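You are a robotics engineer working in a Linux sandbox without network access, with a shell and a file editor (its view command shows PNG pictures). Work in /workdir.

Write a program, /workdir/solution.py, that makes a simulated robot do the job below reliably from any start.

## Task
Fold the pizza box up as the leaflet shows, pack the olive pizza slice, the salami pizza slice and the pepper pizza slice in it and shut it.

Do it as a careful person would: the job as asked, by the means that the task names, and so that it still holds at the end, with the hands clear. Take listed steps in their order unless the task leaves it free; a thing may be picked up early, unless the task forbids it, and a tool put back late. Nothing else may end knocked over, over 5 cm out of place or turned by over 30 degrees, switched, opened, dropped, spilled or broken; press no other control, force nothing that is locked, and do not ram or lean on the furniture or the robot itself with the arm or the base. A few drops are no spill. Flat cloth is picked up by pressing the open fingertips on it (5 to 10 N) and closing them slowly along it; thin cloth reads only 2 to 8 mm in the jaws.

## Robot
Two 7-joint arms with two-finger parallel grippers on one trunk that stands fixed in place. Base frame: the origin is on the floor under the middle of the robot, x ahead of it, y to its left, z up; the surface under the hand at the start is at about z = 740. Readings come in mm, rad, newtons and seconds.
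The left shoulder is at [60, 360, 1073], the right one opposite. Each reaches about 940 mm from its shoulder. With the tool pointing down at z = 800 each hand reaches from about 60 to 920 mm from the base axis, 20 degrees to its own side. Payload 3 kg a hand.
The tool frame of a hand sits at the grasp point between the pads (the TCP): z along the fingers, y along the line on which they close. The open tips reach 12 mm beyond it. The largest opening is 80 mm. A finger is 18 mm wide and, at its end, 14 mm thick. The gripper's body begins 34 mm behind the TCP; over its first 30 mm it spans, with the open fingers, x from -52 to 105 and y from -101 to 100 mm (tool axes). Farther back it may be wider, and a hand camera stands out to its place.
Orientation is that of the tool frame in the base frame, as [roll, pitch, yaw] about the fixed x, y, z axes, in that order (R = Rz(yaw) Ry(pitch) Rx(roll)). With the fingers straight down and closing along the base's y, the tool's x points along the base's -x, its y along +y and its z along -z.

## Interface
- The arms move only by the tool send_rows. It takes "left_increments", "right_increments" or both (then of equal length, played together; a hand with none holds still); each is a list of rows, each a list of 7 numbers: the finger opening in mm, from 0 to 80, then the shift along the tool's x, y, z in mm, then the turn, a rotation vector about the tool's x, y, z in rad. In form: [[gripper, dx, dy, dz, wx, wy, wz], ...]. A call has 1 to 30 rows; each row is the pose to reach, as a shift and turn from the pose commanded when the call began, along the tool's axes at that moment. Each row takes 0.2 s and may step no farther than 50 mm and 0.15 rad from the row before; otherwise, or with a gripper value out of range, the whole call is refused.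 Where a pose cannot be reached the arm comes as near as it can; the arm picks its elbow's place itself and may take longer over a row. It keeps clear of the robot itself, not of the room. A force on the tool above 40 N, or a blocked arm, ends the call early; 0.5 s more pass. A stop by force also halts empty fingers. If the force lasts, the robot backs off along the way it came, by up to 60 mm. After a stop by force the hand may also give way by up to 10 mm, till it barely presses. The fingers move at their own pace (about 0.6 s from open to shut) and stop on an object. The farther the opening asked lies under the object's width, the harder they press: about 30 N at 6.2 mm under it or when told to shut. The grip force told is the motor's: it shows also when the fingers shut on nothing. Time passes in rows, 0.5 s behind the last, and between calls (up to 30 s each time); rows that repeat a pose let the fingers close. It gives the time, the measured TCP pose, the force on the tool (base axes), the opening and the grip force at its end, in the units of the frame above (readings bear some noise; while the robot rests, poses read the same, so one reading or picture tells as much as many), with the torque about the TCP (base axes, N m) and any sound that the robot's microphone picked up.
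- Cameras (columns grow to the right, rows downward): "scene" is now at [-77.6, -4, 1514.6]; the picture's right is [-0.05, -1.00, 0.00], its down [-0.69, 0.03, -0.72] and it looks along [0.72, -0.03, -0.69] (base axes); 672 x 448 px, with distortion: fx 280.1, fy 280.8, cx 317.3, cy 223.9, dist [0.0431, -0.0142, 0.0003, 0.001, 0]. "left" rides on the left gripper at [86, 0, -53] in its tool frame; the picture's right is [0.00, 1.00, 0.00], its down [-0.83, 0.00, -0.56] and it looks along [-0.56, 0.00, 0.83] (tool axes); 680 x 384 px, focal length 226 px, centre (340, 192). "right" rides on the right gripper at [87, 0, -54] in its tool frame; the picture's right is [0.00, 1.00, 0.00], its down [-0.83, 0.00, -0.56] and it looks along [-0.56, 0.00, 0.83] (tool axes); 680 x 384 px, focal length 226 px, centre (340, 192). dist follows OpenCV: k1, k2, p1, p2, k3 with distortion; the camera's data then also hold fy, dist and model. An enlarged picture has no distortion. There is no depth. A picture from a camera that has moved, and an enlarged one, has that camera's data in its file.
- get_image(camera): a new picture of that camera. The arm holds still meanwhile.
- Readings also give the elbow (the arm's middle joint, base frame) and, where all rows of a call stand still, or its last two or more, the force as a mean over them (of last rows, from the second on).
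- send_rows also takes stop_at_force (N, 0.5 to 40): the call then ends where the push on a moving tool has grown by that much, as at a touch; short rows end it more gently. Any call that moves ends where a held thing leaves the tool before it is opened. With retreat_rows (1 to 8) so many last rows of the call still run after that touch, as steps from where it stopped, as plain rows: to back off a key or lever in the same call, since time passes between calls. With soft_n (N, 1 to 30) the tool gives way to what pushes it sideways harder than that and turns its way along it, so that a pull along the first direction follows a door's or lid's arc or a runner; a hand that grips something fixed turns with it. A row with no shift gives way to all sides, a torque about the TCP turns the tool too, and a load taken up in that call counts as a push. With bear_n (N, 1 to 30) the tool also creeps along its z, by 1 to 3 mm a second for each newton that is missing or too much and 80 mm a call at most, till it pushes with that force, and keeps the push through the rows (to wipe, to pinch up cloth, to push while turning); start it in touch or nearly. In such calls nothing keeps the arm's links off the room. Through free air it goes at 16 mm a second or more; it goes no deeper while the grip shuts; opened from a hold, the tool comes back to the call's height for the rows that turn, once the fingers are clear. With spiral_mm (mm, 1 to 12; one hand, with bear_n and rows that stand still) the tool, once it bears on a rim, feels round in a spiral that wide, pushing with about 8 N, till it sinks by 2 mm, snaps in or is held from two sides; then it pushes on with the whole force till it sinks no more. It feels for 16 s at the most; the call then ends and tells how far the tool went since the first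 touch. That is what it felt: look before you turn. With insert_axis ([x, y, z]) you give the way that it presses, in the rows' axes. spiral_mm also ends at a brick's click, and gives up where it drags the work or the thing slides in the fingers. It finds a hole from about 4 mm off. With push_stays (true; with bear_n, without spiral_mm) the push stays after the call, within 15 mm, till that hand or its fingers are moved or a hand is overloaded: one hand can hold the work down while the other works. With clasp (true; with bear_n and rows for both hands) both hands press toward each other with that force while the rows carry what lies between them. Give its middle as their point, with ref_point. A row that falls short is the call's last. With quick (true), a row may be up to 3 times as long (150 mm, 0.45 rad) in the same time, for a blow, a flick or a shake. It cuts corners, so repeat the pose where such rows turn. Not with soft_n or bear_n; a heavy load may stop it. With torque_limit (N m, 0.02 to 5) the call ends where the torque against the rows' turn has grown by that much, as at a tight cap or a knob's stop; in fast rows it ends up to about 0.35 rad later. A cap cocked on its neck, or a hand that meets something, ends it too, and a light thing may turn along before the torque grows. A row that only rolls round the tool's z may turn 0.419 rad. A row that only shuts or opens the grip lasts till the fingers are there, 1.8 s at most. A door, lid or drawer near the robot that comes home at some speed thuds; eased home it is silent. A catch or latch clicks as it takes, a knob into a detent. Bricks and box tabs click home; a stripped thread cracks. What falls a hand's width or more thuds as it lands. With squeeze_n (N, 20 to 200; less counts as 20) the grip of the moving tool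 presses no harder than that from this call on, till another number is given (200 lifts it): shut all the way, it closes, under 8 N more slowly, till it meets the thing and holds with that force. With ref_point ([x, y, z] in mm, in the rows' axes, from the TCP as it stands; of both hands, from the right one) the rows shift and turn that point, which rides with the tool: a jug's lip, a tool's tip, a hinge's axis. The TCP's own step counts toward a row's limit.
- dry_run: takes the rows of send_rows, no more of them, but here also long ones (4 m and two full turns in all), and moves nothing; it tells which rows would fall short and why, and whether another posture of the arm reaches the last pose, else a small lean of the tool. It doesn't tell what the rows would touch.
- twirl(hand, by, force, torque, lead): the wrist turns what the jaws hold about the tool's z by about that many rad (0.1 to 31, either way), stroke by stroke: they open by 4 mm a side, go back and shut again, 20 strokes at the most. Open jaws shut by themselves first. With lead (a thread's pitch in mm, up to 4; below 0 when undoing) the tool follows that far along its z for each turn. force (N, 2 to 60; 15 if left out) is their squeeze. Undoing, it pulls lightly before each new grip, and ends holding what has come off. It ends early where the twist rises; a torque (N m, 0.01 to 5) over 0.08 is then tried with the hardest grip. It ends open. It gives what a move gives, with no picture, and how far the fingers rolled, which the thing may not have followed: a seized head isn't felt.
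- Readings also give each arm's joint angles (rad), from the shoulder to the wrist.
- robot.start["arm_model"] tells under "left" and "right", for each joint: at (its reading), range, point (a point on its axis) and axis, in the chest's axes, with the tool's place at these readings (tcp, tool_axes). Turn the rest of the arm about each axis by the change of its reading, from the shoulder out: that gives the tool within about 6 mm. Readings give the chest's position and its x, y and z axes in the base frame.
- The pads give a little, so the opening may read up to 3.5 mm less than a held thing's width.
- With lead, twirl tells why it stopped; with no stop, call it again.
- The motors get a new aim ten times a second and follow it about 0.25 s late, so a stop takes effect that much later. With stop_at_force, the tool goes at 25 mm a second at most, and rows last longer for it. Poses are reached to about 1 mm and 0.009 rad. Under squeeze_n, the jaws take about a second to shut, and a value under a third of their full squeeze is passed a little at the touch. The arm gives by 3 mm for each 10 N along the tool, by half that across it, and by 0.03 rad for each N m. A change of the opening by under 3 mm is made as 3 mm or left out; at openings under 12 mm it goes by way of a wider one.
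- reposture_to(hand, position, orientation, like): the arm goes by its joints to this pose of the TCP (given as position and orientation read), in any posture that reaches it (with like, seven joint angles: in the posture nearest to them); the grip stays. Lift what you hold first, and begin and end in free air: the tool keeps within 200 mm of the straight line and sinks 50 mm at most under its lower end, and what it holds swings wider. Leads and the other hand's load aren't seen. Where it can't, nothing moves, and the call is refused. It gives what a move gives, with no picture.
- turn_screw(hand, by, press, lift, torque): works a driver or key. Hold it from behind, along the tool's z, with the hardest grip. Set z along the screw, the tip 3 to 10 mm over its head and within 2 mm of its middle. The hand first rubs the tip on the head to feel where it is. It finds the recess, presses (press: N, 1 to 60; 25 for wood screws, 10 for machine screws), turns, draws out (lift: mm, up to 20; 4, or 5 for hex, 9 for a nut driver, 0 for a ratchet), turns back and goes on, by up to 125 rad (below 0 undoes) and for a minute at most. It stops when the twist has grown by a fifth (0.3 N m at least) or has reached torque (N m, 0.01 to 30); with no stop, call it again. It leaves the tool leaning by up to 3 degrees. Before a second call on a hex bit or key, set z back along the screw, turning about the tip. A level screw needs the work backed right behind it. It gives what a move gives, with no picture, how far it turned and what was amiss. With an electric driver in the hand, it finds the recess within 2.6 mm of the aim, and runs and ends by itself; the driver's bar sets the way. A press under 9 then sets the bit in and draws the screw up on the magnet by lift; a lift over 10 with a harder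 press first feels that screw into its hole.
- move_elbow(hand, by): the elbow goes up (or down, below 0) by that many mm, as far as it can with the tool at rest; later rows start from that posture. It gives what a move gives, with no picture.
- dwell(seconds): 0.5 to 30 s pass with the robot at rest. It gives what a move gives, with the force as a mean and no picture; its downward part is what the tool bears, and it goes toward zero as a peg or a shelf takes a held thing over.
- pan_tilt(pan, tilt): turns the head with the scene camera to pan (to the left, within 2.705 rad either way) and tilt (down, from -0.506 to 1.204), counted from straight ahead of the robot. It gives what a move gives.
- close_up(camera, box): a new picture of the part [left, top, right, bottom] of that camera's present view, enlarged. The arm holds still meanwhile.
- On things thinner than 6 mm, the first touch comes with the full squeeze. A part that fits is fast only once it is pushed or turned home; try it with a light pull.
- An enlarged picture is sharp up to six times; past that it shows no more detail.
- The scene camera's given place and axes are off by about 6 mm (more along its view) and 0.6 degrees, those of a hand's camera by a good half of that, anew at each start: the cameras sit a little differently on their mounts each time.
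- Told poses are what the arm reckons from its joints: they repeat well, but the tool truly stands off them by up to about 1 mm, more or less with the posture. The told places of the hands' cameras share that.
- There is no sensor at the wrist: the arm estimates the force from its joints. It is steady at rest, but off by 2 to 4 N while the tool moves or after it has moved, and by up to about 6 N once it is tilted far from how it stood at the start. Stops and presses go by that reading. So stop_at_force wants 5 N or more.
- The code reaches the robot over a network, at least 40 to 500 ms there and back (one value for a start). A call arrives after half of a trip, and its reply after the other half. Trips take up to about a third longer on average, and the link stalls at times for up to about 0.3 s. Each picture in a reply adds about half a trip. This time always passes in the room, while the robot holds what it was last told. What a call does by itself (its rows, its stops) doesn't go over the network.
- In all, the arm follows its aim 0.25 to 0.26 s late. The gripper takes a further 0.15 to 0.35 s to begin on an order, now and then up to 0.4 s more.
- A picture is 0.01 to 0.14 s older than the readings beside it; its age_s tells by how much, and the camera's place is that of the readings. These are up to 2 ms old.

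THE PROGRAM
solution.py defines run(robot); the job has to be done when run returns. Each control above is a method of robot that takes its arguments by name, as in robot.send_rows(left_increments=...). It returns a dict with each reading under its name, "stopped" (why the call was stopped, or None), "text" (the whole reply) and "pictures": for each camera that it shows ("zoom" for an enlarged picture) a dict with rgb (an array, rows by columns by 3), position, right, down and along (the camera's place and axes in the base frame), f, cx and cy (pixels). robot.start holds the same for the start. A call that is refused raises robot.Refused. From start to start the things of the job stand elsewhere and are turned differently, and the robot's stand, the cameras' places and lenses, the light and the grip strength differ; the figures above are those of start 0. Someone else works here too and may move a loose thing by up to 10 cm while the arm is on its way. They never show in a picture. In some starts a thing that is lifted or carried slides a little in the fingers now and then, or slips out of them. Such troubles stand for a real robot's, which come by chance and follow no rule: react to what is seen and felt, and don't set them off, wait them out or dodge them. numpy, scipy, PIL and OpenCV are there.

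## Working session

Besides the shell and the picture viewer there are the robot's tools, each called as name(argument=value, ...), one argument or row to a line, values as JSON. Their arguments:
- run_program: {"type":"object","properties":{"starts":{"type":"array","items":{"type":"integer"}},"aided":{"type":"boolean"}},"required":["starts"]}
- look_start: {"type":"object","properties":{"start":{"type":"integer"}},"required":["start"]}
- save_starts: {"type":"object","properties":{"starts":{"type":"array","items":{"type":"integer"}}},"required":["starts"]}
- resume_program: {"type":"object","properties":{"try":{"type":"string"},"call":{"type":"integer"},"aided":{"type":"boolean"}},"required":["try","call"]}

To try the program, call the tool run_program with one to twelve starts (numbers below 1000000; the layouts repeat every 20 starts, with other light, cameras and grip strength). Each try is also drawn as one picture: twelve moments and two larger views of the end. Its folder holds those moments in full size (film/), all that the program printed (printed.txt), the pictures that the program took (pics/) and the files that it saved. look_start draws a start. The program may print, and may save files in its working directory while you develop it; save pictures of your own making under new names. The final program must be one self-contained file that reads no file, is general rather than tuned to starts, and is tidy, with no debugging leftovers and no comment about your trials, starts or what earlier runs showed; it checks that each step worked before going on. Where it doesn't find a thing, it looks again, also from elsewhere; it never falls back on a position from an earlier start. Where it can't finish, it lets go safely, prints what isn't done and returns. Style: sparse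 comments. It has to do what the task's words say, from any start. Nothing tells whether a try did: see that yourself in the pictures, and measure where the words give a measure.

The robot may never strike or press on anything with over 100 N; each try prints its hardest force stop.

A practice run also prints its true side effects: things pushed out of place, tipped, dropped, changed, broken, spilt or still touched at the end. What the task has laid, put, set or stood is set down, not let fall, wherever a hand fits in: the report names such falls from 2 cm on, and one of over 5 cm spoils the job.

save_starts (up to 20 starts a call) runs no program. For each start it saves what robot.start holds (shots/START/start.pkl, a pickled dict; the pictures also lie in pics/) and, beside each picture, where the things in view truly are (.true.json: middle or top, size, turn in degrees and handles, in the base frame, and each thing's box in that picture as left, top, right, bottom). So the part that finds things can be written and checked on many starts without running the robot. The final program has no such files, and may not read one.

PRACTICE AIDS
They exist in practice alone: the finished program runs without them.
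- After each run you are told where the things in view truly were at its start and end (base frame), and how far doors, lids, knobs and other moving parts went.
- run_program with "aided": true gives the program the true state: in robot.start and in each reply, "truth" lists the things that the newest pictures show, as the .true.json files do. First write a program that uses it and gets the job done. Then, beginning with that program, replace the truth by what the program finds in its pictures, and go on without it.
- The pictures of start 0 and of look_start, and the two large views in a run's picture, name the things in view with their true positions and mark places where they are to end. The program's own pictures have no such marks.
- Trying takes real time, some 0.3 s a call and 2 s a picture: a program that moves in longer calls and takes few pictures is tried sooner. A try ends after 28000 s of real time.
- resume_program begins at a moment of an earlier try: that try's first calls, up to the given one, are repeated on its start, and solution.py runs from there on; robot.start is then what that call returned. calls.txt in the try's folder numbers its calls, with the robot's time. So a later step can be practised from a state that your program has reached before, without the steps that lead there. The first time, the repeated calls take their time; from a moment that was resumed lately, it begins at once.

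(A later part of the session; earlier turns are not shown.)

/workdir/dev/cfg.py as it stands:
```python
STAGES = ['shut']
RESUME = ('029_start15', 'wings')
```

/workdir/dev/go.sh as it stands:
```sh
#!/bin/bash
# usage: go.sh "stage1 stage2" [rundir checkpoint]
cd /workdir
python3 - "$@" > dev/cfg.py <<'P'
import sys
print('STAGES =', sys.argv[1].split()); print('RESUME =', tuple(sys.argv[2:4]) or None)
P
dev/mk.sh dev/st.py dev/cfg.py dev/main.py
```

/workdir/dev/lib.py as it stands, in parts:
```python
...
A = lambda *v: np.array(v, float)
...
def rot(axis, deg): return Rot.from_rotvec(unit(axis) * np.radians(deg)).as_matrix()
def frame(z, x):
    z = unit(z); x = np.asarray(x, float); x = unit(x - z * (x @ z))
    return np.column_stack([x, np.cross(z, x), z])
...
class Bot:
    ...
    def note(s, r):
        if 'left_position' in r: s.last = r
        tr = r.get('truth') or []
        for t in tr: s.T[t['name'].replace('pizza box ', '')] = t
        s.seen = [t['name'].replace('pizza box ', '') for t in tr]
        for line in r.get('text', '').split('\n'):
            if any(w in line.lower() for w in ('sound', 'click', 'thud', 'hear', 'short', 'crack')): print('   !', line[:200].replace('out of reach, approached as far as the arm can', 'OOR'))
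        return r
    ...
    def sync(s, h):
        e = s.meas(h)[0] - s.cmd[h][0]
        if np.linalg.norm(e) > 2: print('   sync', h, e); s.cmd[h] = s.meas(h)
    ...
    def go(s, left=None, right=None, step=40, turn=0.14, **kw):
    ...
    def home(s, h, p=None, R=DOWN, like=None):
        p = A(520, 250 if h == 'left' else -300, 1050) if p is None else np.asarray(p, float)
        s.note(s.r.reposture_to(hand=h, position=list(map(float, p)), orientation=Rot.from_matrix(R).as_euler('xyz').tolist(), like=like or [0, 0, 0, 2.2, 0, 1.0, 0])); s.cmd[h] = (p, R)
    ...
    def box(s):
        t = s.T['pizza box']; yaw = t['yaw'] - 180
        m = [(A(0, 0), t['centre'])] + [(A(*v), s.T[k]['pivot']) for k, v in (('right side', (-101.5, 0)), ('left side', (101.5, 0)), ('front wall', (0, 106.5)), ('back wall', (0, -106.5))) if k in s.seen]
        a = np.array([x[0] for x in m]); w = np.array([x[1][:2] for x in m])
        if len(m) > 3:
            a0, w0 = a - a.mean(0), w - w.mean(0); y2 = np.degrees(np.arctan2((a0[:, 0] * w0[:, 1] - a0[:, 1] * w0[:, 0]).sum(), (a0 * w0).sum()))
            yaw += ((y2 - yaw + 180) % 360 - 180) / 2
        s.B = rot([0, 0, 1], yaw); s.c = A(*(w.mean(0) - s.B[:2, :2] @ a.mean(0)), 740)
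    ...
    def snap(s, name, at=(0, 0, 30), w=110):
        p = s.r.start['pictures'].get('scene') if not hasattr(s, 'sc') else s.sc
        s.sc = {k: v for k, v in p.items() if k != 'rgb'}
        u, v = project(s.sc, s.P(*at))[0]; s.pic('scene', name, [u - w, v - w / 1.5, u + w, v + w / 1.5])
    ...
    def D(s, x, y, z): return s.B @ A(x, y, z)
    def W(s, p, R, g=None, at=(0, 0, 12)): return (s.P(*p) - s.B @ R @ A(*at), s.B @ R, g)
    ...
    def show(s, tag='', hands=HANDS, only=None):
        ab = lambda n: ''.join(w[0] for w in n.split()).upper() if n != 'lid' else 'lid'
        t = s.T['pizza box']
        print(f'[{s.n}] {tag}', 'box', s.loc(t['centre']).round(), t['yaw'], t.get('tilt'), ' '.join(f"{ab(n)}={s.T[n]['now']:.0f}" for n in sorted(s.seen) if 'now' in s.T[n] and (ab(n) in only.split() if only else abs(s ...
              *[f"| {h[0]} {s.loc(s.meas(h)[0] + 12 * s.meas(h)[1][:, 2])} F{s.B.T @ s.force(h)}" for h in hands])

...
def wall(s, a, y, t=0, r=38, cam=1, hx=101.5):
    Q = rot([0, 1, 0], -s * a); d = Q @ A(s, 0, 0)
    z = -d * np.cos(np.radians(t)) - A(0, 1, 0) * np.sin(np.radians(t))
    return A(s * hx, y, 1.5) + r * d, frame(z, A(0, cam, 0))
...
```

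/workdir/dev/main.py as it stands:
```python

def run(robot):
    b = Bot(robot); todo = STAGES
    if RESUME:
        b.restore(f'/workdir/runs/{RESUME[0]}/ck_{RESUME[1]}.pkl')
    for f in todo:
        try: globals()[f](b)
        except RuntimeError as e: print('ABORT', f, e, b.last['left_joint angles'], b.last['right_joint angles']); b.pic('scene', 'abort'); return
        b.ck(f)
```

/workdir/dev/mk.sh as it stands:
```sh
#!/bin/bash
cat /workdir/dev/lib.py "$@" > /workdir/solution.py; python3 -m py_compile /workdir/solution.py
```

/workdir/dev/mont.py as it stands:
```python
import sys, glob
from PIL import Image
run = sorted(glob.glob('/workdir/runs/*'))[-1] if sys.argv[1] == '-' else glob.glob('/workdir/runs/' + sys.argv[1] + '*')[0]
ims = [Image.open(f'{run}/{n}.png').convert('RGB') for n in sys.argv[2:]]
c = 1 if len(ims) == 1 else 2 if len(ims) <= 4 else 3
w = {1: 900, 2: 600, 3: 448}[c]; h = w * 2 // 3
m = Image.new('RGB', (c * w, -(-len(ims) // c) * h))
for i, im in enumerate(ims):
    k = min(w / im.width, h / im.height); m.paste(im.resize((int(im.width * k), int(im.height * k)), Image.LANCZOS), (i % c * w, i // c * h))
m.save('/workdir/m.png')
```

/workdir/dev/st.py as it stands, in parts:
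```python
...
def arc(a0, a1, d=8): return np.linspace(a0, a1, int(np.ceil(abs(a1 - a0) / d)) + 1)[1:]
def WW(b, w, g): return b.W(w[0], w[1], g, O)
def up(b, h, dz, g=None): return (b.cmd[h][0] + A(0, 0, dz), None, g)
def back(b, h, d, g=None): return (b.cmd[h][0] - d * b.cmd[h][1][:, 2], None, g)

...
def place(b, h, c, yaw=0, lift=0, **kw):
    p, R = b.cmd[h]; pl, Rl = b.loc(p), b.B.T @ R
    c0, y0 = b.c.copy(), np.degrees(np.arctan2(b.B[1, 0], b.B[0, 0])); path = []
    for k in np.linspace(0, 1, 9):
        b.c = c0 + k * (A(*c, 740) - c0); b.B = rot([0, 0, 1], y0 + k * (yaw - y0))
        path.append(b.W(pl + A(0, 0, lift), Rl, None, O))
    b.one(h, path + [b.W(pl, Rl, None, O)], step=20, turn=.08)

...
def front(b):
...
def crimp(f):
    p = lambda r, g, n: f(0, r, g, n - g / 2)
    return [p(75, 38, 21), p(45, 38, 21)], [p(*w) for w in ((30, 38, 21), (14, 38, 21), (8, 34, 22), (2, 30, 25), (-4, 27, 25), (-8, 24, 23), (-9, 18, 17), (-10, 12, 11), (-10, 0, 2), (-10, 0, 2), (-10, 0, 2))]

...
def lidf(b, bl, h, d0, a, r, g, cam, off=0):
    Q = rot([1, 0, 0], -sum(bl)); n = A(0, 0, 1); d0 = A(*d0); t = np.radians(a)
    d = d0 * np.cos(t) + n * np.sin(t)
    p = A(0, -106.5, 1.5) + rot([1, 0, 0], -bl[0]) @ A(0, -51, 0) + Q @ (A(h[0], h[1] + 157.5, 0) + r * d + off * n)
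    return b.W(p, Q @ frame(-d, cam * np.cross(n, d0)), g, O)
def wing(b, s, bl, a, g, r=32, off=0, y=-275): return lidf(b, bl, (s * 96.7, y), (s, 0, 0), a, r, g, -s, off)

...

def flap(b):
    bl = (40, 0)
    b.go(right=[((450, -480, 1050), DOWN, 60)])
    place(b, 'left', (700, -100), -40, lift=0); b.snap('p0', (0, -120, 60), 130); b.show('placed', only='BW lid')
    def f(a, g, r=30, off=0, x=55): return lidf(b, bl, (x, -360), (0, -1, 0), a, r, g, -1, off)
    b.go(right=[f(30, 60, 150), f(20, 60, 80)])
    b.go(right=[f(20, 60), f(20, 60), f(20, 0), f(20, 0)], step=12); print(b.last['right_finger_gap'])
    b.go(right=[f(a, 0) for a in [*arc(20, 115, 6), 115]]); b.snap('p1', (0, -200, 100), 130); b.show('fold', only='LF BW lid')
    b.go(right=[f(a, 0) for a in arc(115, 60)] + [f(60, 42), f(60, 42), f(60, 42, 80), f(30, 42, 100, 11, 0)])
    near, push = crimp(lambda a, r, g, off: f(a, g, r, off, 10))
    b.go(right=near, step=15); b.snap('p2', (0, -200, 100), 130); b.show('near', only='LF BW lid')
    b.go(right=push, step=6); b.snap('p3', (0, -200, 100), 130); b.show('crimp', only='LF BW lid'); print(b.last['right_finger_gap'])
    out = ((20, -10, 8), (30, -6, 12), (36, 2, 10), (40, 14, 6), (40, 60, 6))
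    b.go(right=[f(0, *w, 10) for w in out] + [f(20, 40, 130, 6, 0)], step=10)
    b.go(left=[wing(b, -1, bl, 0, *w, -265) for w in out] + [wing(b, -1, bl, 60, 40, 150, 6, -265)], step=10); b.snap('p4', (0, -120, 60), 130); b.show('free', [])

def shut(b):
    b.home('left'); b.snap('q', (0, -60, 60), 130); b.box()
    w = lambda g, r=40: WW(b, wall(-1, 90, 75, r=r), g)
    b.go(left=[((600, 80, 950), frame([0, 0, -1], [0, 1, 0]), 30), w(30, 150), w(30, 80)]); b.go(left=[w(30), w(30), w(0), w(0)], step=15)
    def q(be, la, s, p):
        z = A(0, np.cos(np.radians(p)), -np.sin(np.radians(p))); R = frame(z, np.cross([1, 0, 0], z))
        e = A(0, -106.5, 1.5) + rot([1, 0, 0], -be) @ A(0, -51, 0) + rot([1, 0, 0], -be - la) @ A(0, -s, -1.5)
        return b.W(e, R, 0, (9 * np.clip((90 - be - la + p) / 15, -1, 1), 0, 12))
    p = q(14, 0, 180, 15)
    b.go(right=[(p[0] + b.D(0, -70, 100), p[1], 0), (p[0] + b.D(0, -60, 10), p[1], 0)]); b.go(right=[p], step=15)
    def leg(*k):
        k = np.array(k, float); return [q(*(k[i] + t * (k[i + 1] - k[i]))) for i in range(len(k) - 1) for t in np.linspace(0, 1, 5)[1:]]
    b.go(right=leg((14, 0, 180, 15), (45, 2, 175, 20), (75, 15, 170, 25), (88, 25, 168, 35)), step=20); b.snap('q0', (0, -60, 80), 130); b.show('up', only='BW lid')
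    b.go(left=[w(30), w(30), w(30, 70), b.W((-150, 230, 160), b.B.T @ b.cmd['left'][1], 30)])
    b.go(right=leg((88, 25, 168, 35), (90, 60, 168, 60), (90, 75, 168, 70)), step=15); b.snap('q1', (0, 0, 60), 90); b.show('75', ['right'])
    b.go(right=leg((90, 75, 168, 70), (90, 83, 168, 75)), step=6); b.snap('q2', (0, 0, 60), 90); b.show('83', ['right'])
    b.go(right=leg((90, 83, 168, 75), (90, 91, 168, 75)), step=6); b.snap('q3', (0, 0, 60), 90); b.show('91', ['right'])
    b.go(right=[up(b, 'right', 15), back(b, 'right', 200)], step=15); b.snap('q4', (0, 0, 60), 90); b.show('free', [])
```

resume_program(
  try="031_start15",
  call=155,
  aided=true,
)

```text
start 15: the program ran to its end; ended at 401 s after 13 calls; force stops 0; side effects: pizza box lid is still touched; picture: runs/032_start15/film.png
truly, at the start (base frame, mm): pizza box middle [637.0, -25.0, 741.0], turned 180.0 degrees; olive pizza slice middle [870.0, 259.0, 753.0], turned 64.0 degrees; pizza box inside top [637.0, -26.0, 743.0], turned 180.0 degrees; salami pizza slice middle [792.0, 292.0, 753.0], turned 67.0 degrees; pepper pizza slice middle [715.0, 324.0, 753.0], turned 70.0 degrees; pizza box right back ear middle [509.0, -156.0, 741.0], turned to 0.0 degrees (shut 90.0, open 0.0); pizza box back wall middle [636.0, -157.0, 741.0], turned to -0.0 degrees (shut 90.0, open 0.0); pizza box right lid wing middle [519.0, -287.0, 741.0], turned to 0.0 degrees (shut 90.0, open 0.0); pizza box right side middle [509.0, -24.0, 741.0], turned to -0.0 degrees (shut 90.0, open 0.0); pizza box lid middle [636.0, -284.0, 741.0], turned to 0.0 degrees (shut 90.0, open 0.0); pizza box left back ear middle [763.0, -157.0, 741.0], turned to 0.0 degrees (shut 90.0, open 0.0);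 pizza box left lid wing middle [753.0, -288.0, 741.0], turned to 0.0 degrees (shut 90.0, open 0.0); pizza box inner wall middle [637.0, 165.0, 741.0], turned to 0.0 degrees (shut 90.0, open 0.0); pizza box lid flap middle [636.0, -406.0, 741.0], turned to 0.0 degrees (shut 90.0, open 0.0); pizza box left side middle [764.0, -25.0, 741.0], turned to 0.0 degrees (shut 90.0, open 0.0); pizza box right front ear middle [510.0, 108.0, 741.0], turned to -0.0 degrees (shut 90.0, open 0.0)
truly, at the end (base frame, mm): pizza box middle [772.0, -6.0, 741.0], turned 130.0 degrees; olive pizza slice middle [870.0, 259.0, 753.0], turned 64.0 degrees; salami pizza slice middle [792.0, 292.0, 753.0], turned 67.0 degrees; pepper pizza slice middle [715.0, 324.0, 753.0], turned 70.0 degrees; pizza box lid middle [752.0, -22.0, 855.0], turned to 51.9 degrees (shut 90.0, open 0.0); pizza box back wall middle [690.0, -74.0, 767.0], turned to 90.5 degrees (shut 90.0, open 0.0); pizza box left lid wing middle [822.0, -84.0, 841.0], turned to 103.2 degrees (shut 90.0, open 0.0); pizza box left back ear middle [738.0, -127.0, 766.0], turned to 90.0 degrees (shut 90.0, open 0.0); pizza box right lid wing middle [705.0, 58.0, 841.0], turned to 103.3 degrees (shut 90.0, open 0.0); pizza box right back ear middle [646.0, -15.0, 767.0], turned to 90.0 degrees (shut 90.0, open 0.0); pizza box left side middle [836.0, -84.0, 767.0], turned to 91.4 degrees (shut 90.0, open 0.0); pizza box lid flap middle [825.0, 38.0, 900.0], turned to 86.3 degrees (shut 90.0, open 0.0); pizza box right side middle [707.0, 73.0, 767.0], turned to 89.3 degrees (shut 90.0, open 0.0); pizza box wall top middle [852.0, 60.0, 793.0], turned to 80.8 degrees (shut 90.0, open 0.0); pizza box inner wall middle [849.0, 57.0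, 769.0], turned to 98.3 degrees (shut 90.0, open 0.0); pizza box front wall middle [854.0, 62.0, 767.0], turned to 89.5 degrees (shut 90.0, open 0.0)
truly, parts that move: pizza box right back ear turns from 90 (shut) to 0 (open) degrees: 0 at the start, 0 to 90.2 on the way, 90 at the end; pizza box back wall turns from 90 (shut) to 0 (open) degrees: -0 at the start, -0 to 90.5 on the way, 90.5 at the end; pizza box right lid wing turns from 90 (shut) to 0 (open) degrees: 0 at the start, 0 to 172 on the way, 103.3 at the end; pizza box right side turns from 90 (shut) to 0 (open) degrees: -0 at the start, -0 to 89.7 on the way, 89.3 at the end; pizza box lid turns from 90 (shut) to 0 (open) degrees: 0 at the start, -1.5 to 52.1 on the way, 51.9 at the end; pizza box left back ear turns from 90 (shut) to 0 (open) degrees: 0 at the start, 0 to 90.2 on the way, 90 at the end; pizza box left lid wing turns from 90 (shut) to 0 (open) degrees: 0 at the start, 0 to 103.5 on the way, 103.2 at the end; pizza box inner wall turns from 90 (shut) to 0 (open) degrees: 0 at the start, 0 to 98.3 on the way, 98.3 at the end
[136] up box [1. 1. 2.] 134.0 0 BW=90 lid=21 | l [-101.6   75.3   30.1] F[-1.1 -0.5  2.8] | r [ -1.1 -48.8 201.9] F[-0.5 -2.4  4.2]
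[139] 75 box [-11. 122.   1.] 130.0 0 BW=90 IW=98 LBE=90 LLW=103 LS=91 lid=46 LF=86 RBE=90 RLW=103 RS=89 WT=81 | r [-1.1 57.7 99.6] F[-0.2 -1.7  3.1]
   ! right hand OOR: row 2 (row 2: joint 7 at its end (1 is at the shoulder); short by 4.0 mm and 0.017 rad)
ABORT shut reach [-0.033, 0.744, 0.398, 1.445, -0.311, 1.014, -1.955] [1.274, 1.278, -1.203, 1.574, 1.56, 1.051, 2.073]
```

```bash
cd /workdir
python3 - <<'E'
s=open('dev/st.py').read()
s=s[:s.index('def shut(b):')]+'''def recrimp(b):
    b.home('left'); b.home('right'); b.snap('q', (0, -60, 60), 130); b.box()
    w = lambda g, r=40: WW(b, wall(-1, 90, 75, r=r), g)
    b.go(left=[((600, 80, 950), frame([0, 0, -1], [0, 1, 0]), 30), w(30, 150), w(30, 80)]); b.go(left=[w(30), w(30), w(0), w(0)], step=15)
    def f(a, g, r=30, off=0, x=-30): return lidf(b, (24, -1), (x, -360), (0, -1, 0), a, r, g, -1, off)
    near, push = crimp(lambda a, r, g, off: f(a, g, r, off))
    b.go(right=[f(30, 38, 140)] + near, step=25); b.snap('p2', (0, -200, 100), 130); b.show('near', only='LF BW lid')
    b.go(right=push, step=6); b.snap('p3', (0, -200, 100), 130); b.show('crimp', only='LF BW lid'); print(b.last['right_finger_gap'])
    out = ((20, -10, 8), (30, -6, 12), (36, 2, 10), (40, 14, 6), (40, 60, 6))
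    b.go(right=[f(0, *w) for w in out], step=10)
    b.go(left=[w(30), w(30), w(30, 130)]); b.snap('p4', (0, -120, 60), 130); b.show('free', [])

def shut(b):
    b.box()
    S = rot([1, 0, 0], -45) @ frame([0, 0, -1], [0, 1, 0])
    b.go(left=[b.W((0, 150, 110), S, 80), b.W((0, 109, 55), S, 80)], step=20)
    def q(be, la, s, p):
        R = frame([0, np.cos(np.radians(p)), -np.sin(np.radians(p))], [-1, 0, 0])
        e = A(0, -106.5, 1.5) + rot([1, 0, 0], -be) @ A(0, -51, 0) + rot([1, 0, 0], -be - la) @ A(0, -s, -1.5)
        return b.W(e, R, 0, (0, 14 * np.sign(R[2, 1]) * np.clip((90 - be - la + p) / 15, -1, 1), 12))
    p = q(18, 0, 185, 28)
    b.go(right=[(p[0] + b.D(0, -50, 10), p[1], 0)]); b.go(right=[p], step=15)
    def leg(*k):
        k = np.array(k, float); return [q(*(k[i] + t * (k[i + 1] - k[i]))) for i in range(len(k) - 1) for t in np.linspace(0, 1, 5)[1:]]
    b.go(right=leg((18, 0, 185, 28), (45, 2, 180, 20), (75, 12, 170, 20), (88, 22, 160, 30)), step=20); b.snap('q0', (0, -60, 80), 130); b.show('up', only='BW lid LF')
    b.go(right=leg((88, 22, 160, 30), (90, 60, 140, 50), (90, 75, 140, 55)), step=15); b.snap('q1', (0, 0, 60), 90); b.show('75', only='BW lid LF')
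    b.go(right=leg((90, 75, 140, 55), (90, 83, 140, 60)), step=6); b.snap('q2', (0, 0, 60), 90); b.show('83', only='BW lid LF')
    b.go(right=leg((90, 83, 140, 60), (90, 92, 140, 60)), step=6); b.snap('q3', (0, 0, 60), 90); b.show('91', only='BW lid LF')
    b.go(right=[up(b, 'right', 15), back(b, 'right', 200)], left=[None, back(b, 'left', 100)], step=15); b.snap('q4', (0, 0, 60), 90); b.show('free', [])
'''
open('dev/st.py','w').write(s)
E
dev/go.sh "recrimp shut" 029_start15 wings
```

```text
(no output)
```

```bash
cd /workdir && python3 - <<'E'
s=open('dev/st.py').read()
s=s.replace("    b.go(right=[f(0, *w) for w in out], step=10)\n    b.go(left=[w(30), w(30), w(30, 130)])","    b.go(right=[f(0, *w) for w in out] + [f(20, 40, 130, 6)], step=10); b.home('right', (480, -480, 1050)); place(b, 'left', (640, -100), -10, lift=1)\n    b.go(left=[w(30), w(30), w(30, 130)])")
open('dev/st.py','w').write(s)
E
dev/go.sh "recrimp shut" 029_start15 wings
```

```text
(no output)
```

resume_program(
  try="031_start15",
  call=155,
  aided=true,
)

```text
start 15: the program ran to its end; ended at 385 s after 7 calls; force stops 0; side effects: pizza box right side is still touched; picture: runs/033_start15/film.png
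truly, at the start (base frame, mm): pizza box middle [637.0, -25.0, 741.0], turned 180.0 degrees; olive pizza slice middle [870.0, 259.0, 753.0], turned 64.0 degrees; pizza box inside top [637.0, -26.0, 743.0], turned 180.0 degrees; salami pizza slice middle [792.0, 292.0, 753.0], turned 67.0 degrees; pepper pizza slice middle [715.0, 324.0, 753.0], turned 70.0 degrees; pizza box right back ear middle [509.0, -156.0, 741.0], turned to 0.0 degrees (shut 90.0, open 0.0); pizza box back wall middle [636.0, -157.0, 741.0], turned to -0.0 degrees (shut 90.0, open 0.0); pizza box right lid wing middle [519.0, -287.0, 741.0], turned to 0.0 degrees (shut 90.0, open 0.0); pizza box right side middle [509.0, -24.0, 741.0], turned to -0.0 degrees (shut 90.0, open 0.0); pizza box lid middle [636.0, -284.0, 741.0], turned to 0.0 degrees (shut 90.0, open 0.0); pizza box left back ear middle [763.0, -157.0, 741.0], turned to 0.0 degrees (shut 90.0, open 0.0); pizza box left lid wing middle [753.0, -288.0, 741.0], turned to 0.0 degrees (shut 90.0, open 0.0); pizza box inner wall middle [637.0, 165.0, 741.0], turned to 0.0 degrees (shut 90.0, open 0.0); pizza box lid flap middle [636.0, -406.0, 741.0], turned to 0.0 degrees (shut 90.0, open 0.0); pizza box left side middle [764.0, -25.0, 741.0], turned to 0.0 degrees (shut 90.0, open 0.0); pizza box right front ear middle [510.0, 108.0, 741.0], turned to -0.0 degrees (shut 90.0, open 0.0)
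truly, at the end (base frame, mm): pizza box middle [691.0, -100.0, 742.0], turned 133.0 degrees; olive pizza slice middle [870.0, 259.0, 753.0], turned 64.0 degrees; pizza box inside top [689.0, -101.0, 743.0], turned 133.0 degrees; salami pizza slice middle [792.0, 292.0, 753.0], turned 67.0 degrees; pepper pizza slice middle [715.0, 324.0, 753.0], turned 70.0 degrees; pizza box right side middle [621.0, -25.0, 767.0], turned to 89.5 degrees (shut 90.0, open 0.0); pizza box inner wall middle [763.0, -31.0, 769.0], turned to 98.3 degrees (shut 90.0, open 0.0); pizza box wall top middle [766.0, -29.0, 793.0], turned to 80.8 degrees (shut 90.0, open 0.0); pizza box front wall middle [769.0, -27.0, 767.0], turned to 89.5 degrees (shut 90.0, open 0.0); pizza box lid flap middle [447.0, -328.0, 861.0], turned to 86.4 degrees (shut 90.0, open 0.0); pizza box right back ear middle [564.0, -118.0, 767.0], turned to 87.2 degrees (shut 90.0, open 0.0); pizza box left side middle [760.0, -173.0, 767.0], turned to 91.4 degrees (shut 90.0, open 0.0); pizza box right lid wing middle [450.0, -198.0, 821.0], turned to 103.6 degrees (shut 90.0, open 0.0); pizza box lid middle [510.0, -268.0, 802.0], turned to -1.4 degrees (shut 90.0, open 0.0); pizza box back wall middle [596.0, -188.0, 752.0], turned to 24.1 degrees (shut 90.0, open 0.0); pizza box left lid wing middle [577.0, -333.0, 821.0], turned to 103.5 degrees (shut 90.0, open 0.0)
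truly, parts that move: pizza box right back ear turns from 90 (shut) to 0 (open) degrees: 0 at the start, 0 to 87.2 on the way, 87.2 at the end; pizza box back wall turns from 90 (shut) to 0 (open) degrees: -0 at the start, -0 to 24.4 on the way, 24.1 at the end; pizza box right lid wing turns from 90 (shut) to 0 (open) degrees: 0 at the start, 0 to 103.6 on the way, 103.6 at the end; pizza box right side turns from 90 (shut) to 0 (open) degrees: -0 at the start, -0 to 89.5 on the way, 89.5 at the end; pizza box lid turns from 90 (shut) to 0 (open) degrees: 0 at the start, -1.4 to 0 on the way, -1.4 at the end; pizza box left back ear turns from 90 (shut) to 0 (open) degrees: 0 at the start, 0 to 87.8 on the way, 87.8 at the end; pizza box left lid wing turns from 90 (shut) to 0 (open) degrees: 0 at the start, 0 to 103.5 on the way, 103.5 at the end; pizza box inner wall turns from 90 (shut) to 0 (open) degrees: 0 at the start, 0 to 98.3 on the way, 98.3 at the end
   ! right hand OOR: row 8 (row 8: joint 4 at its end (1 is at the shoulder); short by 22.0 mm and 0.105 rad)
ABORT recrimp reach [0.197, 0.902, 0.36, 1.536, -0.398, 0.775, -1.676] [-1.023, -1.077, 0.934, 3.033, 1.489, 1.297, -0.414]
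```

```bash
cd /workdir && python3 - <<'E'
s=open('dev/st.py').read()
s=s.replace("; b.home('right', (480, -480, 1050)); place(b, 'left', (640, -100), -10, lift=1)","")
s=s.replace("    def f(a, g, r=30, off=0, x=-30)","    place(b, 'left', (640, -100), -10, lift=1); b.snap('p1', (0, -120, 60), 130); b.show('placed', ['left'], 'BW lid')\n    def f(a, g, r=30, off=0, x=-30)")
open('dev/st.py','w').write(s)
E
dev/go.sh "recrimp shut" 029_start15 wings
```

```text
(no output)
```

resume_program(
  try="031_start15",
  call=155,
  aided=true,
)

```text
start 15: the program ran to its end; ended at 428 s after 27 calls; force stops 1, the hardest at 40 N; side effects: pizza box lid is still touched; picture: runs/034_start15/film.png
truly, at the start (base frame, mm): pizza box middle [637.0, -25.0, 741.0], turned 180.0 degrees; olive pizza slice middle [870.0, 259.0, 753.0], turned 64.0 degrees; pizza box inside top [637.0, -26.0, 743.0], turned 180.0 degrees; salami pizza slice middle [792.0, 292.0, 753.0], turned 67.0 degrees; pepper pizza slice middle [715.0, 324.0, 753.0], turned 70.0 degrees; pizza box right back ear middle [509.0, -156.0, 741.0], turned to 0.0 degrees (shut 90.0, open 0.0); pizza box back wall middle [636.0, -157.0, 741.0], turned to -0.0 degrees (shut 90.0, open 0.0); pizza box right lid wing middle [519.0, -287.0, 741.0], turned to 0.0 degrees (shut 90.0, open 0.0); pizza box right side middle [509.0, -24.0, 741.0], turned to -0.0 degrees (shut 90.0, open 0.0); pizza box lid middle [636.0, -284.0, 741.0], turned to 0.0 degrees (shut 90.0, open 0.0); pizza box left back ear middle [763.0, -157.0, 741.0], turned to 0.0 degrees (shut 90.0, open 0.0); pizza box left lid wing middle [753.0, -288.0, 741.0], turned to 0.0 degrees (shut 90.0, open 0.0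); pizza box inner wall middle [637.0, 165.0, 741.0], turned to 0.0 degrees (shut 90.0, open 0.0); pizza box lid flap middle [636.0, -406.0, 741.0], turned to 0.0 degrees (shut 90.0, open 0.0); pizza box left side middle [764.0, -25.0, 741.0], turned to 0.0 degrees (shut 90.0, open 0.0); pizza box right front ear middle [510.0, 108.0, 741.0], turned to -0.0 degrees (shut 90.0, open 0.0)
truly, at the end (base frame, mm): pizza box middle [642.0, -95.0, 741.0], turned 170.0 degrees; olive pizza slice middle [870.0, 259.0, 753.0], turned 64.0 degrees; pizza box inside top [642.0, -97.0, 743.0], turned 170.0 degrees; salami pizza slice middle [792.0, 292.0, 753.0], turned 67.0 degrees; pepper pizza slice middle [715.0, 324.0, 753.0], turned 70.0 degrees; pizza box lid flap middle [636.0, -129.0, 960.0], turned to 95.7 degrees (shut 90.0, open 0.0); pizza box lid middle [626.0, -188.0, 877.0], turned to 56.8 degrees (shut 90.0, open 0.0); pizza box wall top middle [660.0, 7.0, 793.0], turned to 80.8 degrees (shut 90.0, open 0.0); pizza box front wall middle [660.0, 10.0, 767.0], turned to 89.5 degrees (shut 90.0, open 0.0); pizza box inner wall middle [659.0, 3.0, 769.0], turned to 98.3 degrees (shut 90.0, open 0.0); pizza box right lid wing middle [538.0, -153.0, 873.0], turned to 103.4 degrees (shut 90.0, open 0.0); pizza box left lid wing middle [720.0, -184.0, 873.0], turned to 103.3 degrees (shut 90.0, open 0.0); pizza box right front ear middle [588.0, 19.0, 767.0], turned to 89.6 degrees (shut 90.0, open 0.0); pizza box back wall middle [621.0, -214.0, 763.0], turned to 56.9 degrees (shut 90.0, open 0.0); pizza box right back ear middle [552.0, -186.0, 767.0], turned to 87.7 degrees (shut 90.0, open 0.0); pizza box left back ear middle [696.0, -210.0, 766.0], turned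 to 88.5 degrees (shut 90.0, open 0.0)
truly, parts that move: pizza box right back ear turns from 90 (shut) to 0 (open) degrees: 0 at the start, 0 to 87.7 on the way, 87.7 at the end; pizza box back wall turns from 90 (shut) to 0 (open) degrees: -0 at the start, -0 to 90.5 on the way, 56.9 at the end; pizza box right lid wing turns from 90 (shut) to 0 (open) degrees: 0 at the start, 0 to 103.6 on the way, 103.4 at the end; pizza box right side turns from 90 (shut) to 0 (open) degrees: -0 at the start, -0 to 89.6 on the way, 89.5 at the end; pizza box lid turns from 90 (shut) to 0 (open) degrees: 0 at the start, -1.6 to 91.6 on the way, 56.8 at the end; pizza box left back ear turns from 90 (shut) to 0 (open) degrees: 0 at the start, 0 to 88.5 on the way, 88.5 at the end; pizza box left lid wing turns from 90 (shut) to 0 (open) degrees: 0 at the start, 0 to 103.5 on the way, 103.3 at the end; pizza box inner wall turns from 90 (shut) to 0 (open) degrees: 0 at the start, 0 to 98.3 on the way, 98.3 at the end
[134] placed box [1. 1. 2.] 170.0 0 BW=24 lid=-2 | l [-100.8   75.    30. ] F[-0.2 -0.2  2.5]
[136] near box [1. 1. 2.] 170.0 0 BW=24 lid=-2 LF=86 | l [-101.8   74.9   29.9] F[-1.1  0.4  3.3] | r [ -29.9 -369.9  116.1] F[-1.8 -0.8  3.5]
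[138] crimp box [1. 2. 2.] 170.0 0 BW=25 lid=-2 LF=172 | l [-101.6   76.4   29.9] F[-1.8  5.   3.6] | r [ -29.8 -320.6   95.8] F[-0.1 -5.   5.4]
5.1
[141] free box [1. 1. 1.] 170.0 0 FW=90 IW=98 LLW=103 LS=91 lid=-2 LF=96 RBE=87 RFE=90 RLW=104 RS=90 WT=81
== checkpoint recrimp t=403.2
   stopped: stopped in row 4 (right hand): the force on the tool passed its limit at 40 N (the reading
[146] up box [0. 4. 2.] 170.0 0 BW=90 lid=18 LF=96 | l [  0.5 109.1  56.1] F[-2.  -1.4  2.5] | r [ -0.1 -59.6 194.7] F[-1.4 -1.4  2.7]
[148] 75 box [0. 4. 1.] 170.0 0 BW=90 lid=74 LF=96 | l [  0.5 109.   56.1] F[-1.7 -2.   3. ] | r [-0.4 39.4 97.5] F[-0.2  0.1  3.3]
[150] 83 box [0. 4. 1.] 170.0 0 BW=90 lid=83 LF=96 | l [  0.5 109.   56.1] F[-1.7 -1.4  3. ] | r [-0.  44.1 77.4] F[-0.9 -0.1  3.5]
[152] 91 box [0. 4. 1.] 170.0 0 BW=90 lid=92 LF=96 | l [  0.5 109.   56. ] F[-1.  -1.6  2.4] | r [ 0.5 45.5 57.3] F[-4.2  0.4  7.1]
[154] free box [0. 4. 1.] 170.0 0 BW=57 FW=90 IW=98 LBE=88 LLW=103 lid=57 LF=96 RBE=88 RFE=90 RLW=103 WT=81
== checkpoint shut t=427.3
```

```bash
cd /workdir
cat >> dev/st.py <<'E'

def test1(b):
    b.sync('right')
    p0 = b.cmd['right'][0].copy()
    for dz in (6, 10, 13):
        b.go(right=[(p0 + b.D(0, 10, -dz),)] * 3, step=3); b.snap('x', (0, 0, 60), 90); b.show(f'dz {dz}', ['right'], 'BW lid LF')
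    b.go(right=[(p0,)], step=3)
    for i in range(6): b.note(b.r.dwell(seconds=30))
    b.go(right=[up(b, 'right', 15), back(b, 'right', 200)], step=15); b.snap('q4', (0, 0, 60), 90); b.show('free', [], 'BW lid LF')
    b.note(b.r.dwell(seconds=30)); b.snap('q5', (0, 0, 60), 90); b.show('later', [], 'BW lid LF')
E
dev/go.sh "test1" 034_start15 shut; tail -4 runs/034_start15/calls.txt; python3 dev/mont.py - q0 q1 q3 q4
```

```text
179 423.1 s send_rows
180 423.4 s close_up
181 427.3 s send_rows
182 427.6 s close_up
```

View /workdir/m.png

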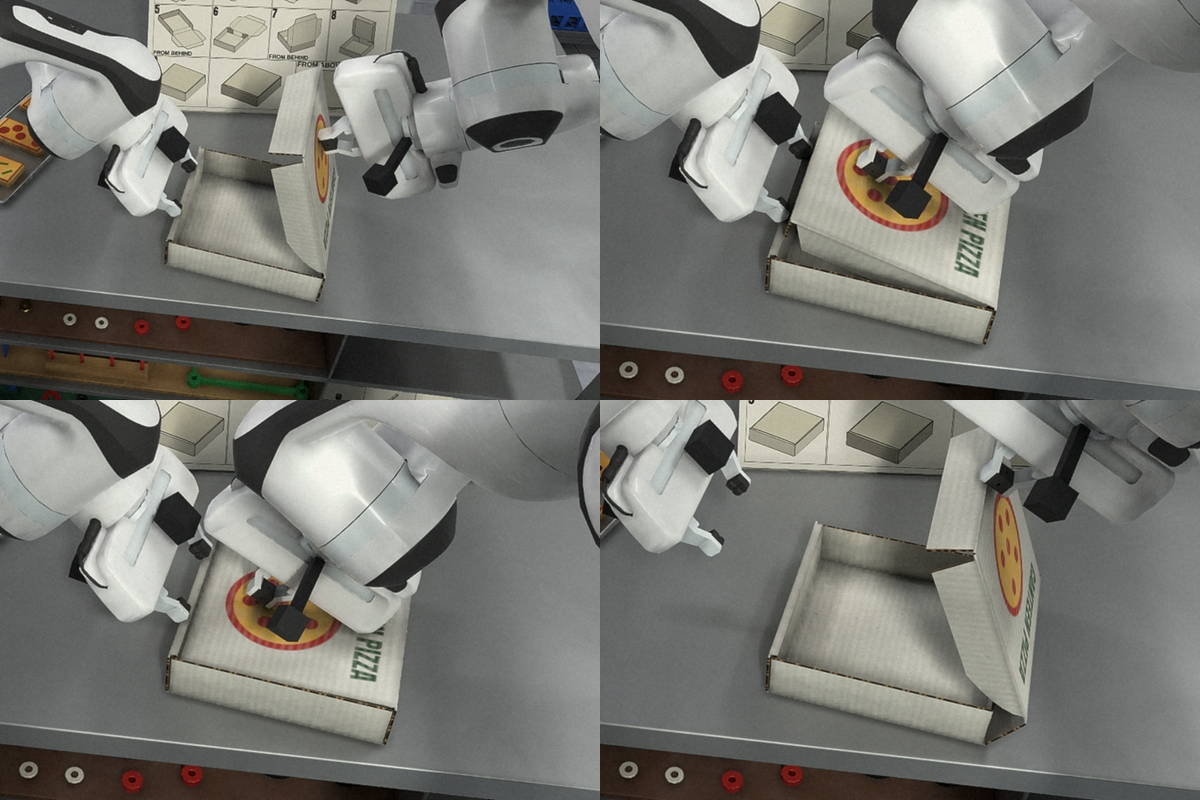

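resume_program(
  try="034_start15",
  call=180,
  aided=true,
)

```text
start 15: the program ran to its end; ended at 653 s after 17 calls; force stops 1, the hardest at 40 N; side effects: pizza box front is still touched; picture: runs/035_start15/film.png
truly, at the start (base frame, mm): pizza box middle [637.0, -25.0, 741.0], turned 180.0 degrees; olive pizza slice middle [870.0, 259.0, 753.0], turned 64.0 degrees; pizza box inside top [637.0, -26.0, 743.0], turned 180.0 degrees; salami pizza slice middle [792.0, 292.0, 753.0], turned 67.0 degrees; pepper pizza slice middle [715.0, 324.0, 753.0], turned 70.0 degrees; pizza box right back ear middle [509.0, -156.0, 741.0], turned to 0.0 degrees (shut 90.0, open 0.0); pizza box back wall middle [636.0, -157.0, 741.0], turned to -0.0 degrees (shut 90.0, open 0.0); pizza box right lid wing middle [519.0, -287.0, 741.0], turned to 0.0 degrees (shut 90.0, open 0.0); pizza box right side middle [509.0, -24.0, 741.0], turned to -0.0 degrees (shut 90.0, open 0.0); pizza box lid middle [636.0, -284.0, 741.0], turned to 0.0 degrees (shut 90.0, open 0.0); pizza box left back ear middle [763.0, -157.0, 741.0], turned to 0.0 degrees (shut 90.0, open 0.0); pizza box left lid wing middle [753.0, -288.0, 741.0], turned to 0.0 degrees (shut 90.0, open 0.0); pizza box inner wall middle [637.0, 165.0, 741.0], turned to 0.0 degrees (shut 90.0, open 0.0); pizza box lid flap middle [636.0, -406.0, 741.0], turned to 0.0 degrees (shut 90.0, open 0.0); pizza box left side middle [764.0, -25.0, 741.0], turned to 0.0 degrees (shut 90.0, open 0.0); pizza box right front ear middle [510.0, 108.0, 741.0], turned to -0.0 degrees (shut 90.0, open 0.0)
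truly, at the end (base frame, mm): pizza box middle [643.0, -94.0, 741.0], turned 170.0 degrees; olive pizza slice middle [870.0, 259.0, 753.0], turned 64.0 degrees; pizza box inside top [642.0, -96.0, 743.0], turned 170.0 degrees; salami pizza slice middle [792.0, 292.0, 753.0], turned 67.0 degrees; pepper pizza slice middle [715.0, 324.0, 753.0], turned 70.0 degrees; pizza box wall top middle [660.0, 8.0, 793.0], turned to 80.7 degrees (shut 90.0, open 0.0); pizza box front wall middle [661.0, 11.0, 767.0], turned to 89.5 degrees (shut 90.0, open 0.0); pizza box inner wall middle [660.0, 4.0, 769.0], turned to 98.4 degrees (shut 90.0, open 0.0); pizza box lid flap middle [654.0, -31.0, 891.0], turned to 93.5 degrees (shut 90.0, open 0.0); pizza box lid middle [638.0, -124.0, 851.0], turned to 62.2 degrees (shut 90.0, open 0.0); pizza box left side middle [742.0, -112.0, 767.0], turned to 91.3 degrees (shut 90.0, open 0.0); pizza box right side middle [542.0, -77.0, 767.0], turned to 89.5 degrees (shut 90.0, open 0.0); pizza box right lid wing middle [549.0, -94.0, 837.0], turned to 103.3 degrees (shut 90.0, open 0.0); pizza box left lid wing middle [731.0, -126.0, 837.0], turned to 103.3 degrees (shut 90.0, open 0.0); pizza box back wall middle [624.0, -203.0, 767.0], turned to 82.7 degrees (shut 90.0, open 0.0); pizza box right back ear middle [553.0, -184.0, 767.0], turned to 89.1 degrees (shut 90.0, open 0.0)
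truly, parts that move: pizza box right back ear turns from 90 (shut) to 0 (open) degrees: 0 at the start, 0 to 90 on the way, 89.1 at the end; pizza box back wall turns from 90 (shut) to 0 (open) degrees: -0 at the start, -0 to 90.6 on the way, 82.7 at the end; pizza box right lid wing turns from 90 (shut) to 0 (open) degrees: 0 at the start, 0 to 103.6 on the way, 103.3 at the end; pizza box right side turns from 90 (shut) to 0 (open) degrees: -0 at the start, -0 to 89.6 on the way, 89.5 at the end; pizza box lid turns from 90 (shut) to 0 (open) degrees: 0 at the start, -1.6 to 94 on the way, 62.2 at the end; pizza box left back ear turns from 90 (shut) to 0 (open) degrees: 0 at the start, 0 to 89.8 on the way, 89.8 at the end; pizza box left lid wing turns from 90 (shut) to 0 (open) degrees: 0 at the start, 0 to 103.5 on the way, 103.3 at the end; pizza box inner wall turns from 90 (shut) to 0 (open) degrees: 0 at the start, 0 to 98.4 on the way, 98.4 at the end
[156] dz 6 box [2. 8. 1.] 170.0 0 BW=91 lid=91 LF=96 | r [ 2.2 50.3 55.8] F[-4.8 -9.6 16.6]
[158] dz 10 box [2. 8. 1.] 170.0 0 BW=91 lid=91 LF=96 | r [ 2.3 50.6 55.3] F[ -5.6 -10.   22.3]
[160] dz 13 box [2. 8. 1.] 170.0 0 BW=91 lid=91 LF=96 | r [ 2.4 50.7 54.7] F[-7.4 -8.9 28.1]
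[163] free box [1. 6. 1.] 170.0 0 BW=84 lid=66 LF=94
[164] later box [1. 6. 1.] 170.0 0 BW=83 lid=62 LF=94
== checkpoint test1 t=652.5
```

```bash
cd /workdir
python3 - <<'E'
s=open('dev/st.py').read()
s=s[:s.index('def flap(b):')]+'''def flap(b):
    bl = (40, 0); out = ((20, -10, 8), (30, -6, 12), (36, 2, 10), (40, 14, 6), (40, 60, 6))
    b.go(left=[wing(b, -1, bl, 0, *w, -265) for w in out], step=10)
    b.home('left'); b.home('right'); b.snap('q', (0, -60, 60), 130); b.box()
    w = lambda g, r=40: WW(b, wall(-1, 90, 75, r=r), g)
    b.go(left=[((600, 80, 950), frame([0, 0, -1], [0, 1, 0]), 30), w(30, 150), w(30, 80)]); b.go(left=[w(30), w(30), w(0), w(0)], step=15)
    place(b, 'left', (640, -100), -10, lift=1); b.snap('p1', (0, -120, 60), 130); b.show('placed', ['left'], 'BW lid')
    def f(a, g, r=30, off=0, x=0): return lidf(b, (24, 0), (x, -360), (0, -1, 0), a, r, g, -1, off)
    b.go(right=[f(30, 70, 150), f(15, 70, 80)])
    b.go(right=[f(15, 70), f(15, 70), f(15, 0), f(15, 0)], step=12); print(b.last['right_finger_gap'])
    b.go(right=[f(a, 0) for a in [*arc(15, 120, 6), 120]]); b.snap('p1', (0, -200, 100), 130); b.show('fold', only='LF BW lid')
    b.go(right=[f(a, 0) for a in arc(120, 62)] + [f(62, 42), f(62, 42), f(62, 42, 100)])
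    b.go(left=[w(30), w(30), w(30, 130)]); b.snap('p4', (0, -120, 60), 130); b.show('free', [])

def shut(b):
    b.home('right', (560, -560, 1000)); b.box()
    def pin(lean, dz=-3): return b.W((0, 104, 55 + dz), rot([1, 0, 0], -lean) @ frame([0, 0, -1], [0, 1, 0]), 80, (9, 0, 12))
    b.go(left=[pin(50, 70), pin(50, 12)]); b.go(left=[pin(50)] * 2, step=4)
    def q(be, la, s, p):
        z = A(0, np.cos(np.radians(p)), -np.sin(np.radians(p)))
        e = A(0, -106.5, 1.5) + rot([1, 0, 0], -be) @ A(0, -51, 0) + rot([1, 0, 0], -be - la) @ A(0, -s, -1.5)
        return b.W(e, frame(z, np.cross([1, 0, 0], z)), 50, (9 * np.clip((90 - be - la + p) / 15, -1, 1), 0, 12))
    p = q(15, 0, 180, 18)
    b.go(right=[(p[0] + b.D(0, -70, 100), p[1], 50), (p[0] + b.D(0, -60, 15), p[1], 50)], step=25); b.go(right=[p], step=15)
    def leg(*k):
        k = np.array(k, float); return [q(*(k[i] + t * (k[i + 1] - k[i]))) for i in range(len(k) - 1) for t in np.linspace(0, 1, 5)[1:]]
    b.go(right=leg((15, 0, 180, 18), (45, 2, 178, 20), (75, 10, 165, 20), (89, 20, 150, 30)), step=20); b.snap('q0', (0, -60, 80), 130); b.show('up', only='BW lid LF')
    b.go(right=leg((89, 20, 150, 30), (90, 55, 120, 45), (90, 73, 120, 52)), step=12); b.snap('q1', (0, 60, 60), 60); b.show('73', only='BW lid LF')
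    b.go(left=[pin(a) for a in arc(50, 25, 3)], step=5); b.snap('q2', (0, 60, 60), 60); b.show('rolled', only='BW lid LF')
    b.go(right=leg((90, 73, 120, 52), (90, 82, 120, 54)), step=4); b.snap('q3', (0, 60, 60), 60); b.show('82', only='BW lid LF')
    p = pin(40, 8); b.go(left=[(p[0] + b.D(0, 25, 0), p[1]), (p[0] + b.D(0, 90, 50), p[1])], step=15)
    b.go(right=leg((90, 82, 120, 54), (90, 93, 120, 55)), step=4); b.snap('q4', (0, 0, 60), 90); b.show('91', only='BW lid LF')
    b.go(right=[up(b, 'right', 15), back(b, 'right', 220)], step=15); b.snap('q5', (0, 0, 60), 90); b.show('free', [])
    for i in range(2): b.note(b.r.dwell(seconds=30)); b.snap('q6', (0, 0, 60), 90); print([b.T[k]['now'] for k in ('lid', 'back wall')])
'''
open('dev/st.py','w').write(s)
E
dev/go.sh "flap shut" 029_start15 wings
```

```text
(no output)
```

resume_program(
  try="029_start15",
  call=140,
  aided=true,
)

```text
start 15: the program ran to its end; ended at 475 s after 37 calls; force stops 2, the hardest at 42 N; side effects: none; picture: runs/036_start15/film.png
truly, at the start (base frame, mm): pizza box middle [637.0, -25.0, 741.0], turned 180.0 degrees; olive pizza slice middle [870.0, 259.0, 753.0], turned 64.0 degrees; pizza box inside top [637.0, -26.0, 743.0], turned 180.0 degrees; salami pizza slice middle [792.0, 292.0, 753.0], turned 67.0 degrees; pepper pizza slice middle [715.0, 324.0, 753.0], turned 70.0 degrees; pizza box right back ear middle [509.0, -156.0, 741.0], turned to 0.0 degrees (shut 90.0, open 0.0); pizza box back wall middle [636.0, -157.0, 741.0], turned to -0.0 degrees (shut 90.0, open 0.0); pizza box right lid wing middle [519.0, -287.0, 741.0], turned to 0.0 degrees (shut 90.0, open 0.0); pizza box right side middle [509.0, -24.0, 741.0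], turned to -0.0 degrees (shut 90.0, open 0.0); pizza box lid middle [636.0, -284.0, 741.0], turned to 0.0 degrees (shut 90.0, open 0.0); pizza box left back ear middle [763.0, -157.0, 741.0], turned to 0.0 degrees (shut 90.0, open 0.0); pizza box left lid wing middle [753.0, -288.0, 741.0], turned to 0.0 degrees (shut 90.0, open 0.0); pizza box inner wall middle [637.0, 165.0, 741.0], turned to 0.0 degrees (shut 90.0, open 0.0); pizza box lid flap middle [636.0, -406.0, 741.0], turned to 0.0 degrees (shut 90.0, open 0.0); pizza box left side middle [764.0, -25.0, 741.0], turned to 0.0 degrees (shut 90.0, open 0.0); pizza box right front ear middle [510.0, 108.0, 741.0], turned to -0.0 degrees (shut 90.0, open 0.0)
truly, at the end (base frame, mm): pizza box middle [640.0, -95.0, 741.0], turned 170.0 degrees; olive pizza slice middle [870.0, 259.0, 753.0], turned 64.0 degrees; pizza box inside top [640.0, -97.0, 743.0], turned 170.0 degrees; salami pizza slice middle [792.0, 292.0, 753.0], turned 67.0 degrees; pepper pizza slice middle [715.0, 324.0, 753.0], turned 70.0 degrees; pizza box lid flap middle [628.0, -166.0, 993.0], turned to 32.8 degrees (shut 90.0, open 0.0); pizza box lid middle [621.0, -206.0, 881.0], turned to 51.7 degrees (shut 90.0, open 0.0); pizza box wall top middle [658.0, 7.0, 793.0], turned to 80.9 degrees (shut 90.0, open 0.0); pizza box front wall middle [659.0, 10.0, 767.0], turned to 89.5 degrees (shut 90.0, open 0.0); pizza box left lid wing middle [715.0, -202.0, 879.0], turned to 103.3 degrees (shut 90.0, open 0.0); pizza box inner wall middle [658.0, 3.0, 769.0], turned to 98.2 degrees (shut 90.0, open 0.0); pizza box right lid wing middle [533.0, -170.0, 879.0], turned to 102.0 degrees (shut 90.0, open 0.0); pizza box back wall middle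 [619.0, -216.0, 762.0], turned to 52.7 degrees (shut 90.0, open 0.0); pizza box right back ear middle [550.0, -185.0, 767.0], turned to 87.7 degrees (shut 90.0, open 0.0); pizza box left back ear middle [694.0, -210.0, 766.0], turned to 88.4 degrees (shut 90.0, open 0.0); pizza box left side middle [740.0, -113.0, 767.0], turned to 91.4 degrees (shut 90.0, open 0.0)
truly, parts that move: pizza box right back ear turns from 90 (shut) to 0 (open) degrees: 0 at the start, 0 to 90 on the way, 87.7 at the end; pizza box back wall turns from 90 (shut) to 0 (open) degrees: -0 at the start, -0 to 90.5 on the way, 52.7 at the end; pizza box right lid wing turns from 90 (shut) to 0 (open) degrees: 0 at the start, 0 to 172 on the way, 102 at the end; pizza box right side turns from 90 (shut) to 0 (open) degrees: -0 at the start, -0 to 89.7 on the way, 89.2 at the end; pizza box lid turns from 90 (shut) to 0 (open) degrees: 0 at the start, -1.6 to 88.2 on the way, 51.7 at the end; pizza box left back ear turns from 90 (shut) to 0 (open) degrees: 0 at the start, 0 to 90 on the way, 88.4 at the end; pizza box left lid wing turns from 90 (shut) to 0 (open) degrees: 0 at the start, 0 to 103.5 on the way, 103.3 at the end; pizza box inner wall turns from 90 (shut) to 0 (open) degrees: 0 at the start, 0 to 98.3 on the way, 98.2 at the end
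[135] placed box [1. 1. 2.] 170.0 0 BW=23 lid=-2 | l [-101.1   75.3   30. ] F[-2.1 -0.9 -1.1]
2.9
[139] fold box [1. 1. 2.] 170.0 0 BW=23 lid=0 LF=120 | l [-101.6   74.8   30. ] F[-2.1 -0.6 -0.8] | r [  -0.5 -323.6  114.8] F[1.7 1.  0.2]
[142] free box [1. 1. 1.] 170.0 0 BW=25 FW=90 IW=98 LLW=103 LS=91 lid=-1 LF=62 RBE=87 RLW=102 RS=89 WT=81
== checkpoint flap t=372.5
[148] up box [0. 0. 3.] 170.0 1 BW=90 lid=18 LF=62 | l [ 0.4 98.8 61.3] F[-0.7  1.2  7.9] | r [  0.1 -62.7 189.7] F[-2.3 -1.6  3.3]
   stopped: stopped in row 12 (right hand): the force on the tool passed its limit at 40 N (the readin
[150] 73 box [0. 0. 1.] 170.0 0 BW=90 lid=70 LF=62 | l [ 0.6 98.5 61.4] F[0.  1.  2.6] | r [ 0.2 13.6 99.1] F[-1.3 -0.1  2.7]
[152] rolled box [1. 0. 1.] 170.0 0 BW=89 lid=69 LF=79 | l [ 1.2 99.9 57.3] F[-0.5  7.7 -1.8] | r [  0.6  10.4 104.4] F[-5.9 -6.5 14.1]
   stopped: stopped in row 5 (right hand): the force on the tool passed its limit at 42 N (the reading
[154] 82 box [ 1. -1.  1.] 170.0 0 BW=90 lid=68 LF=71 | l [  2.1 103.   56. ] F[-0.7  0.3  1.5] | r [  2.3  10.7 104.1] F[-1.3 -3.1  5.7]
[157] 91 box [-1.  5.  1.] 170.0 0 BW=90 lid=88 LF=10 | l [  1.6 193.3 118.9] F[-0.9 -3.3 -0.5] | r [-0.8 22.3 61.7] F[-6.5 -2.8 24.2]
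[159] free box [-2.  4.  1.] 170.0 0 BW=53 FW=90 IW=98 LBE=88 LLW=103 LS=91 lid=52 LF=33 RBE=88 RLW=102 WT=81
[51.7, 52.7]
[51.7, 52.7]
== checkpoint shut t=474.7
```

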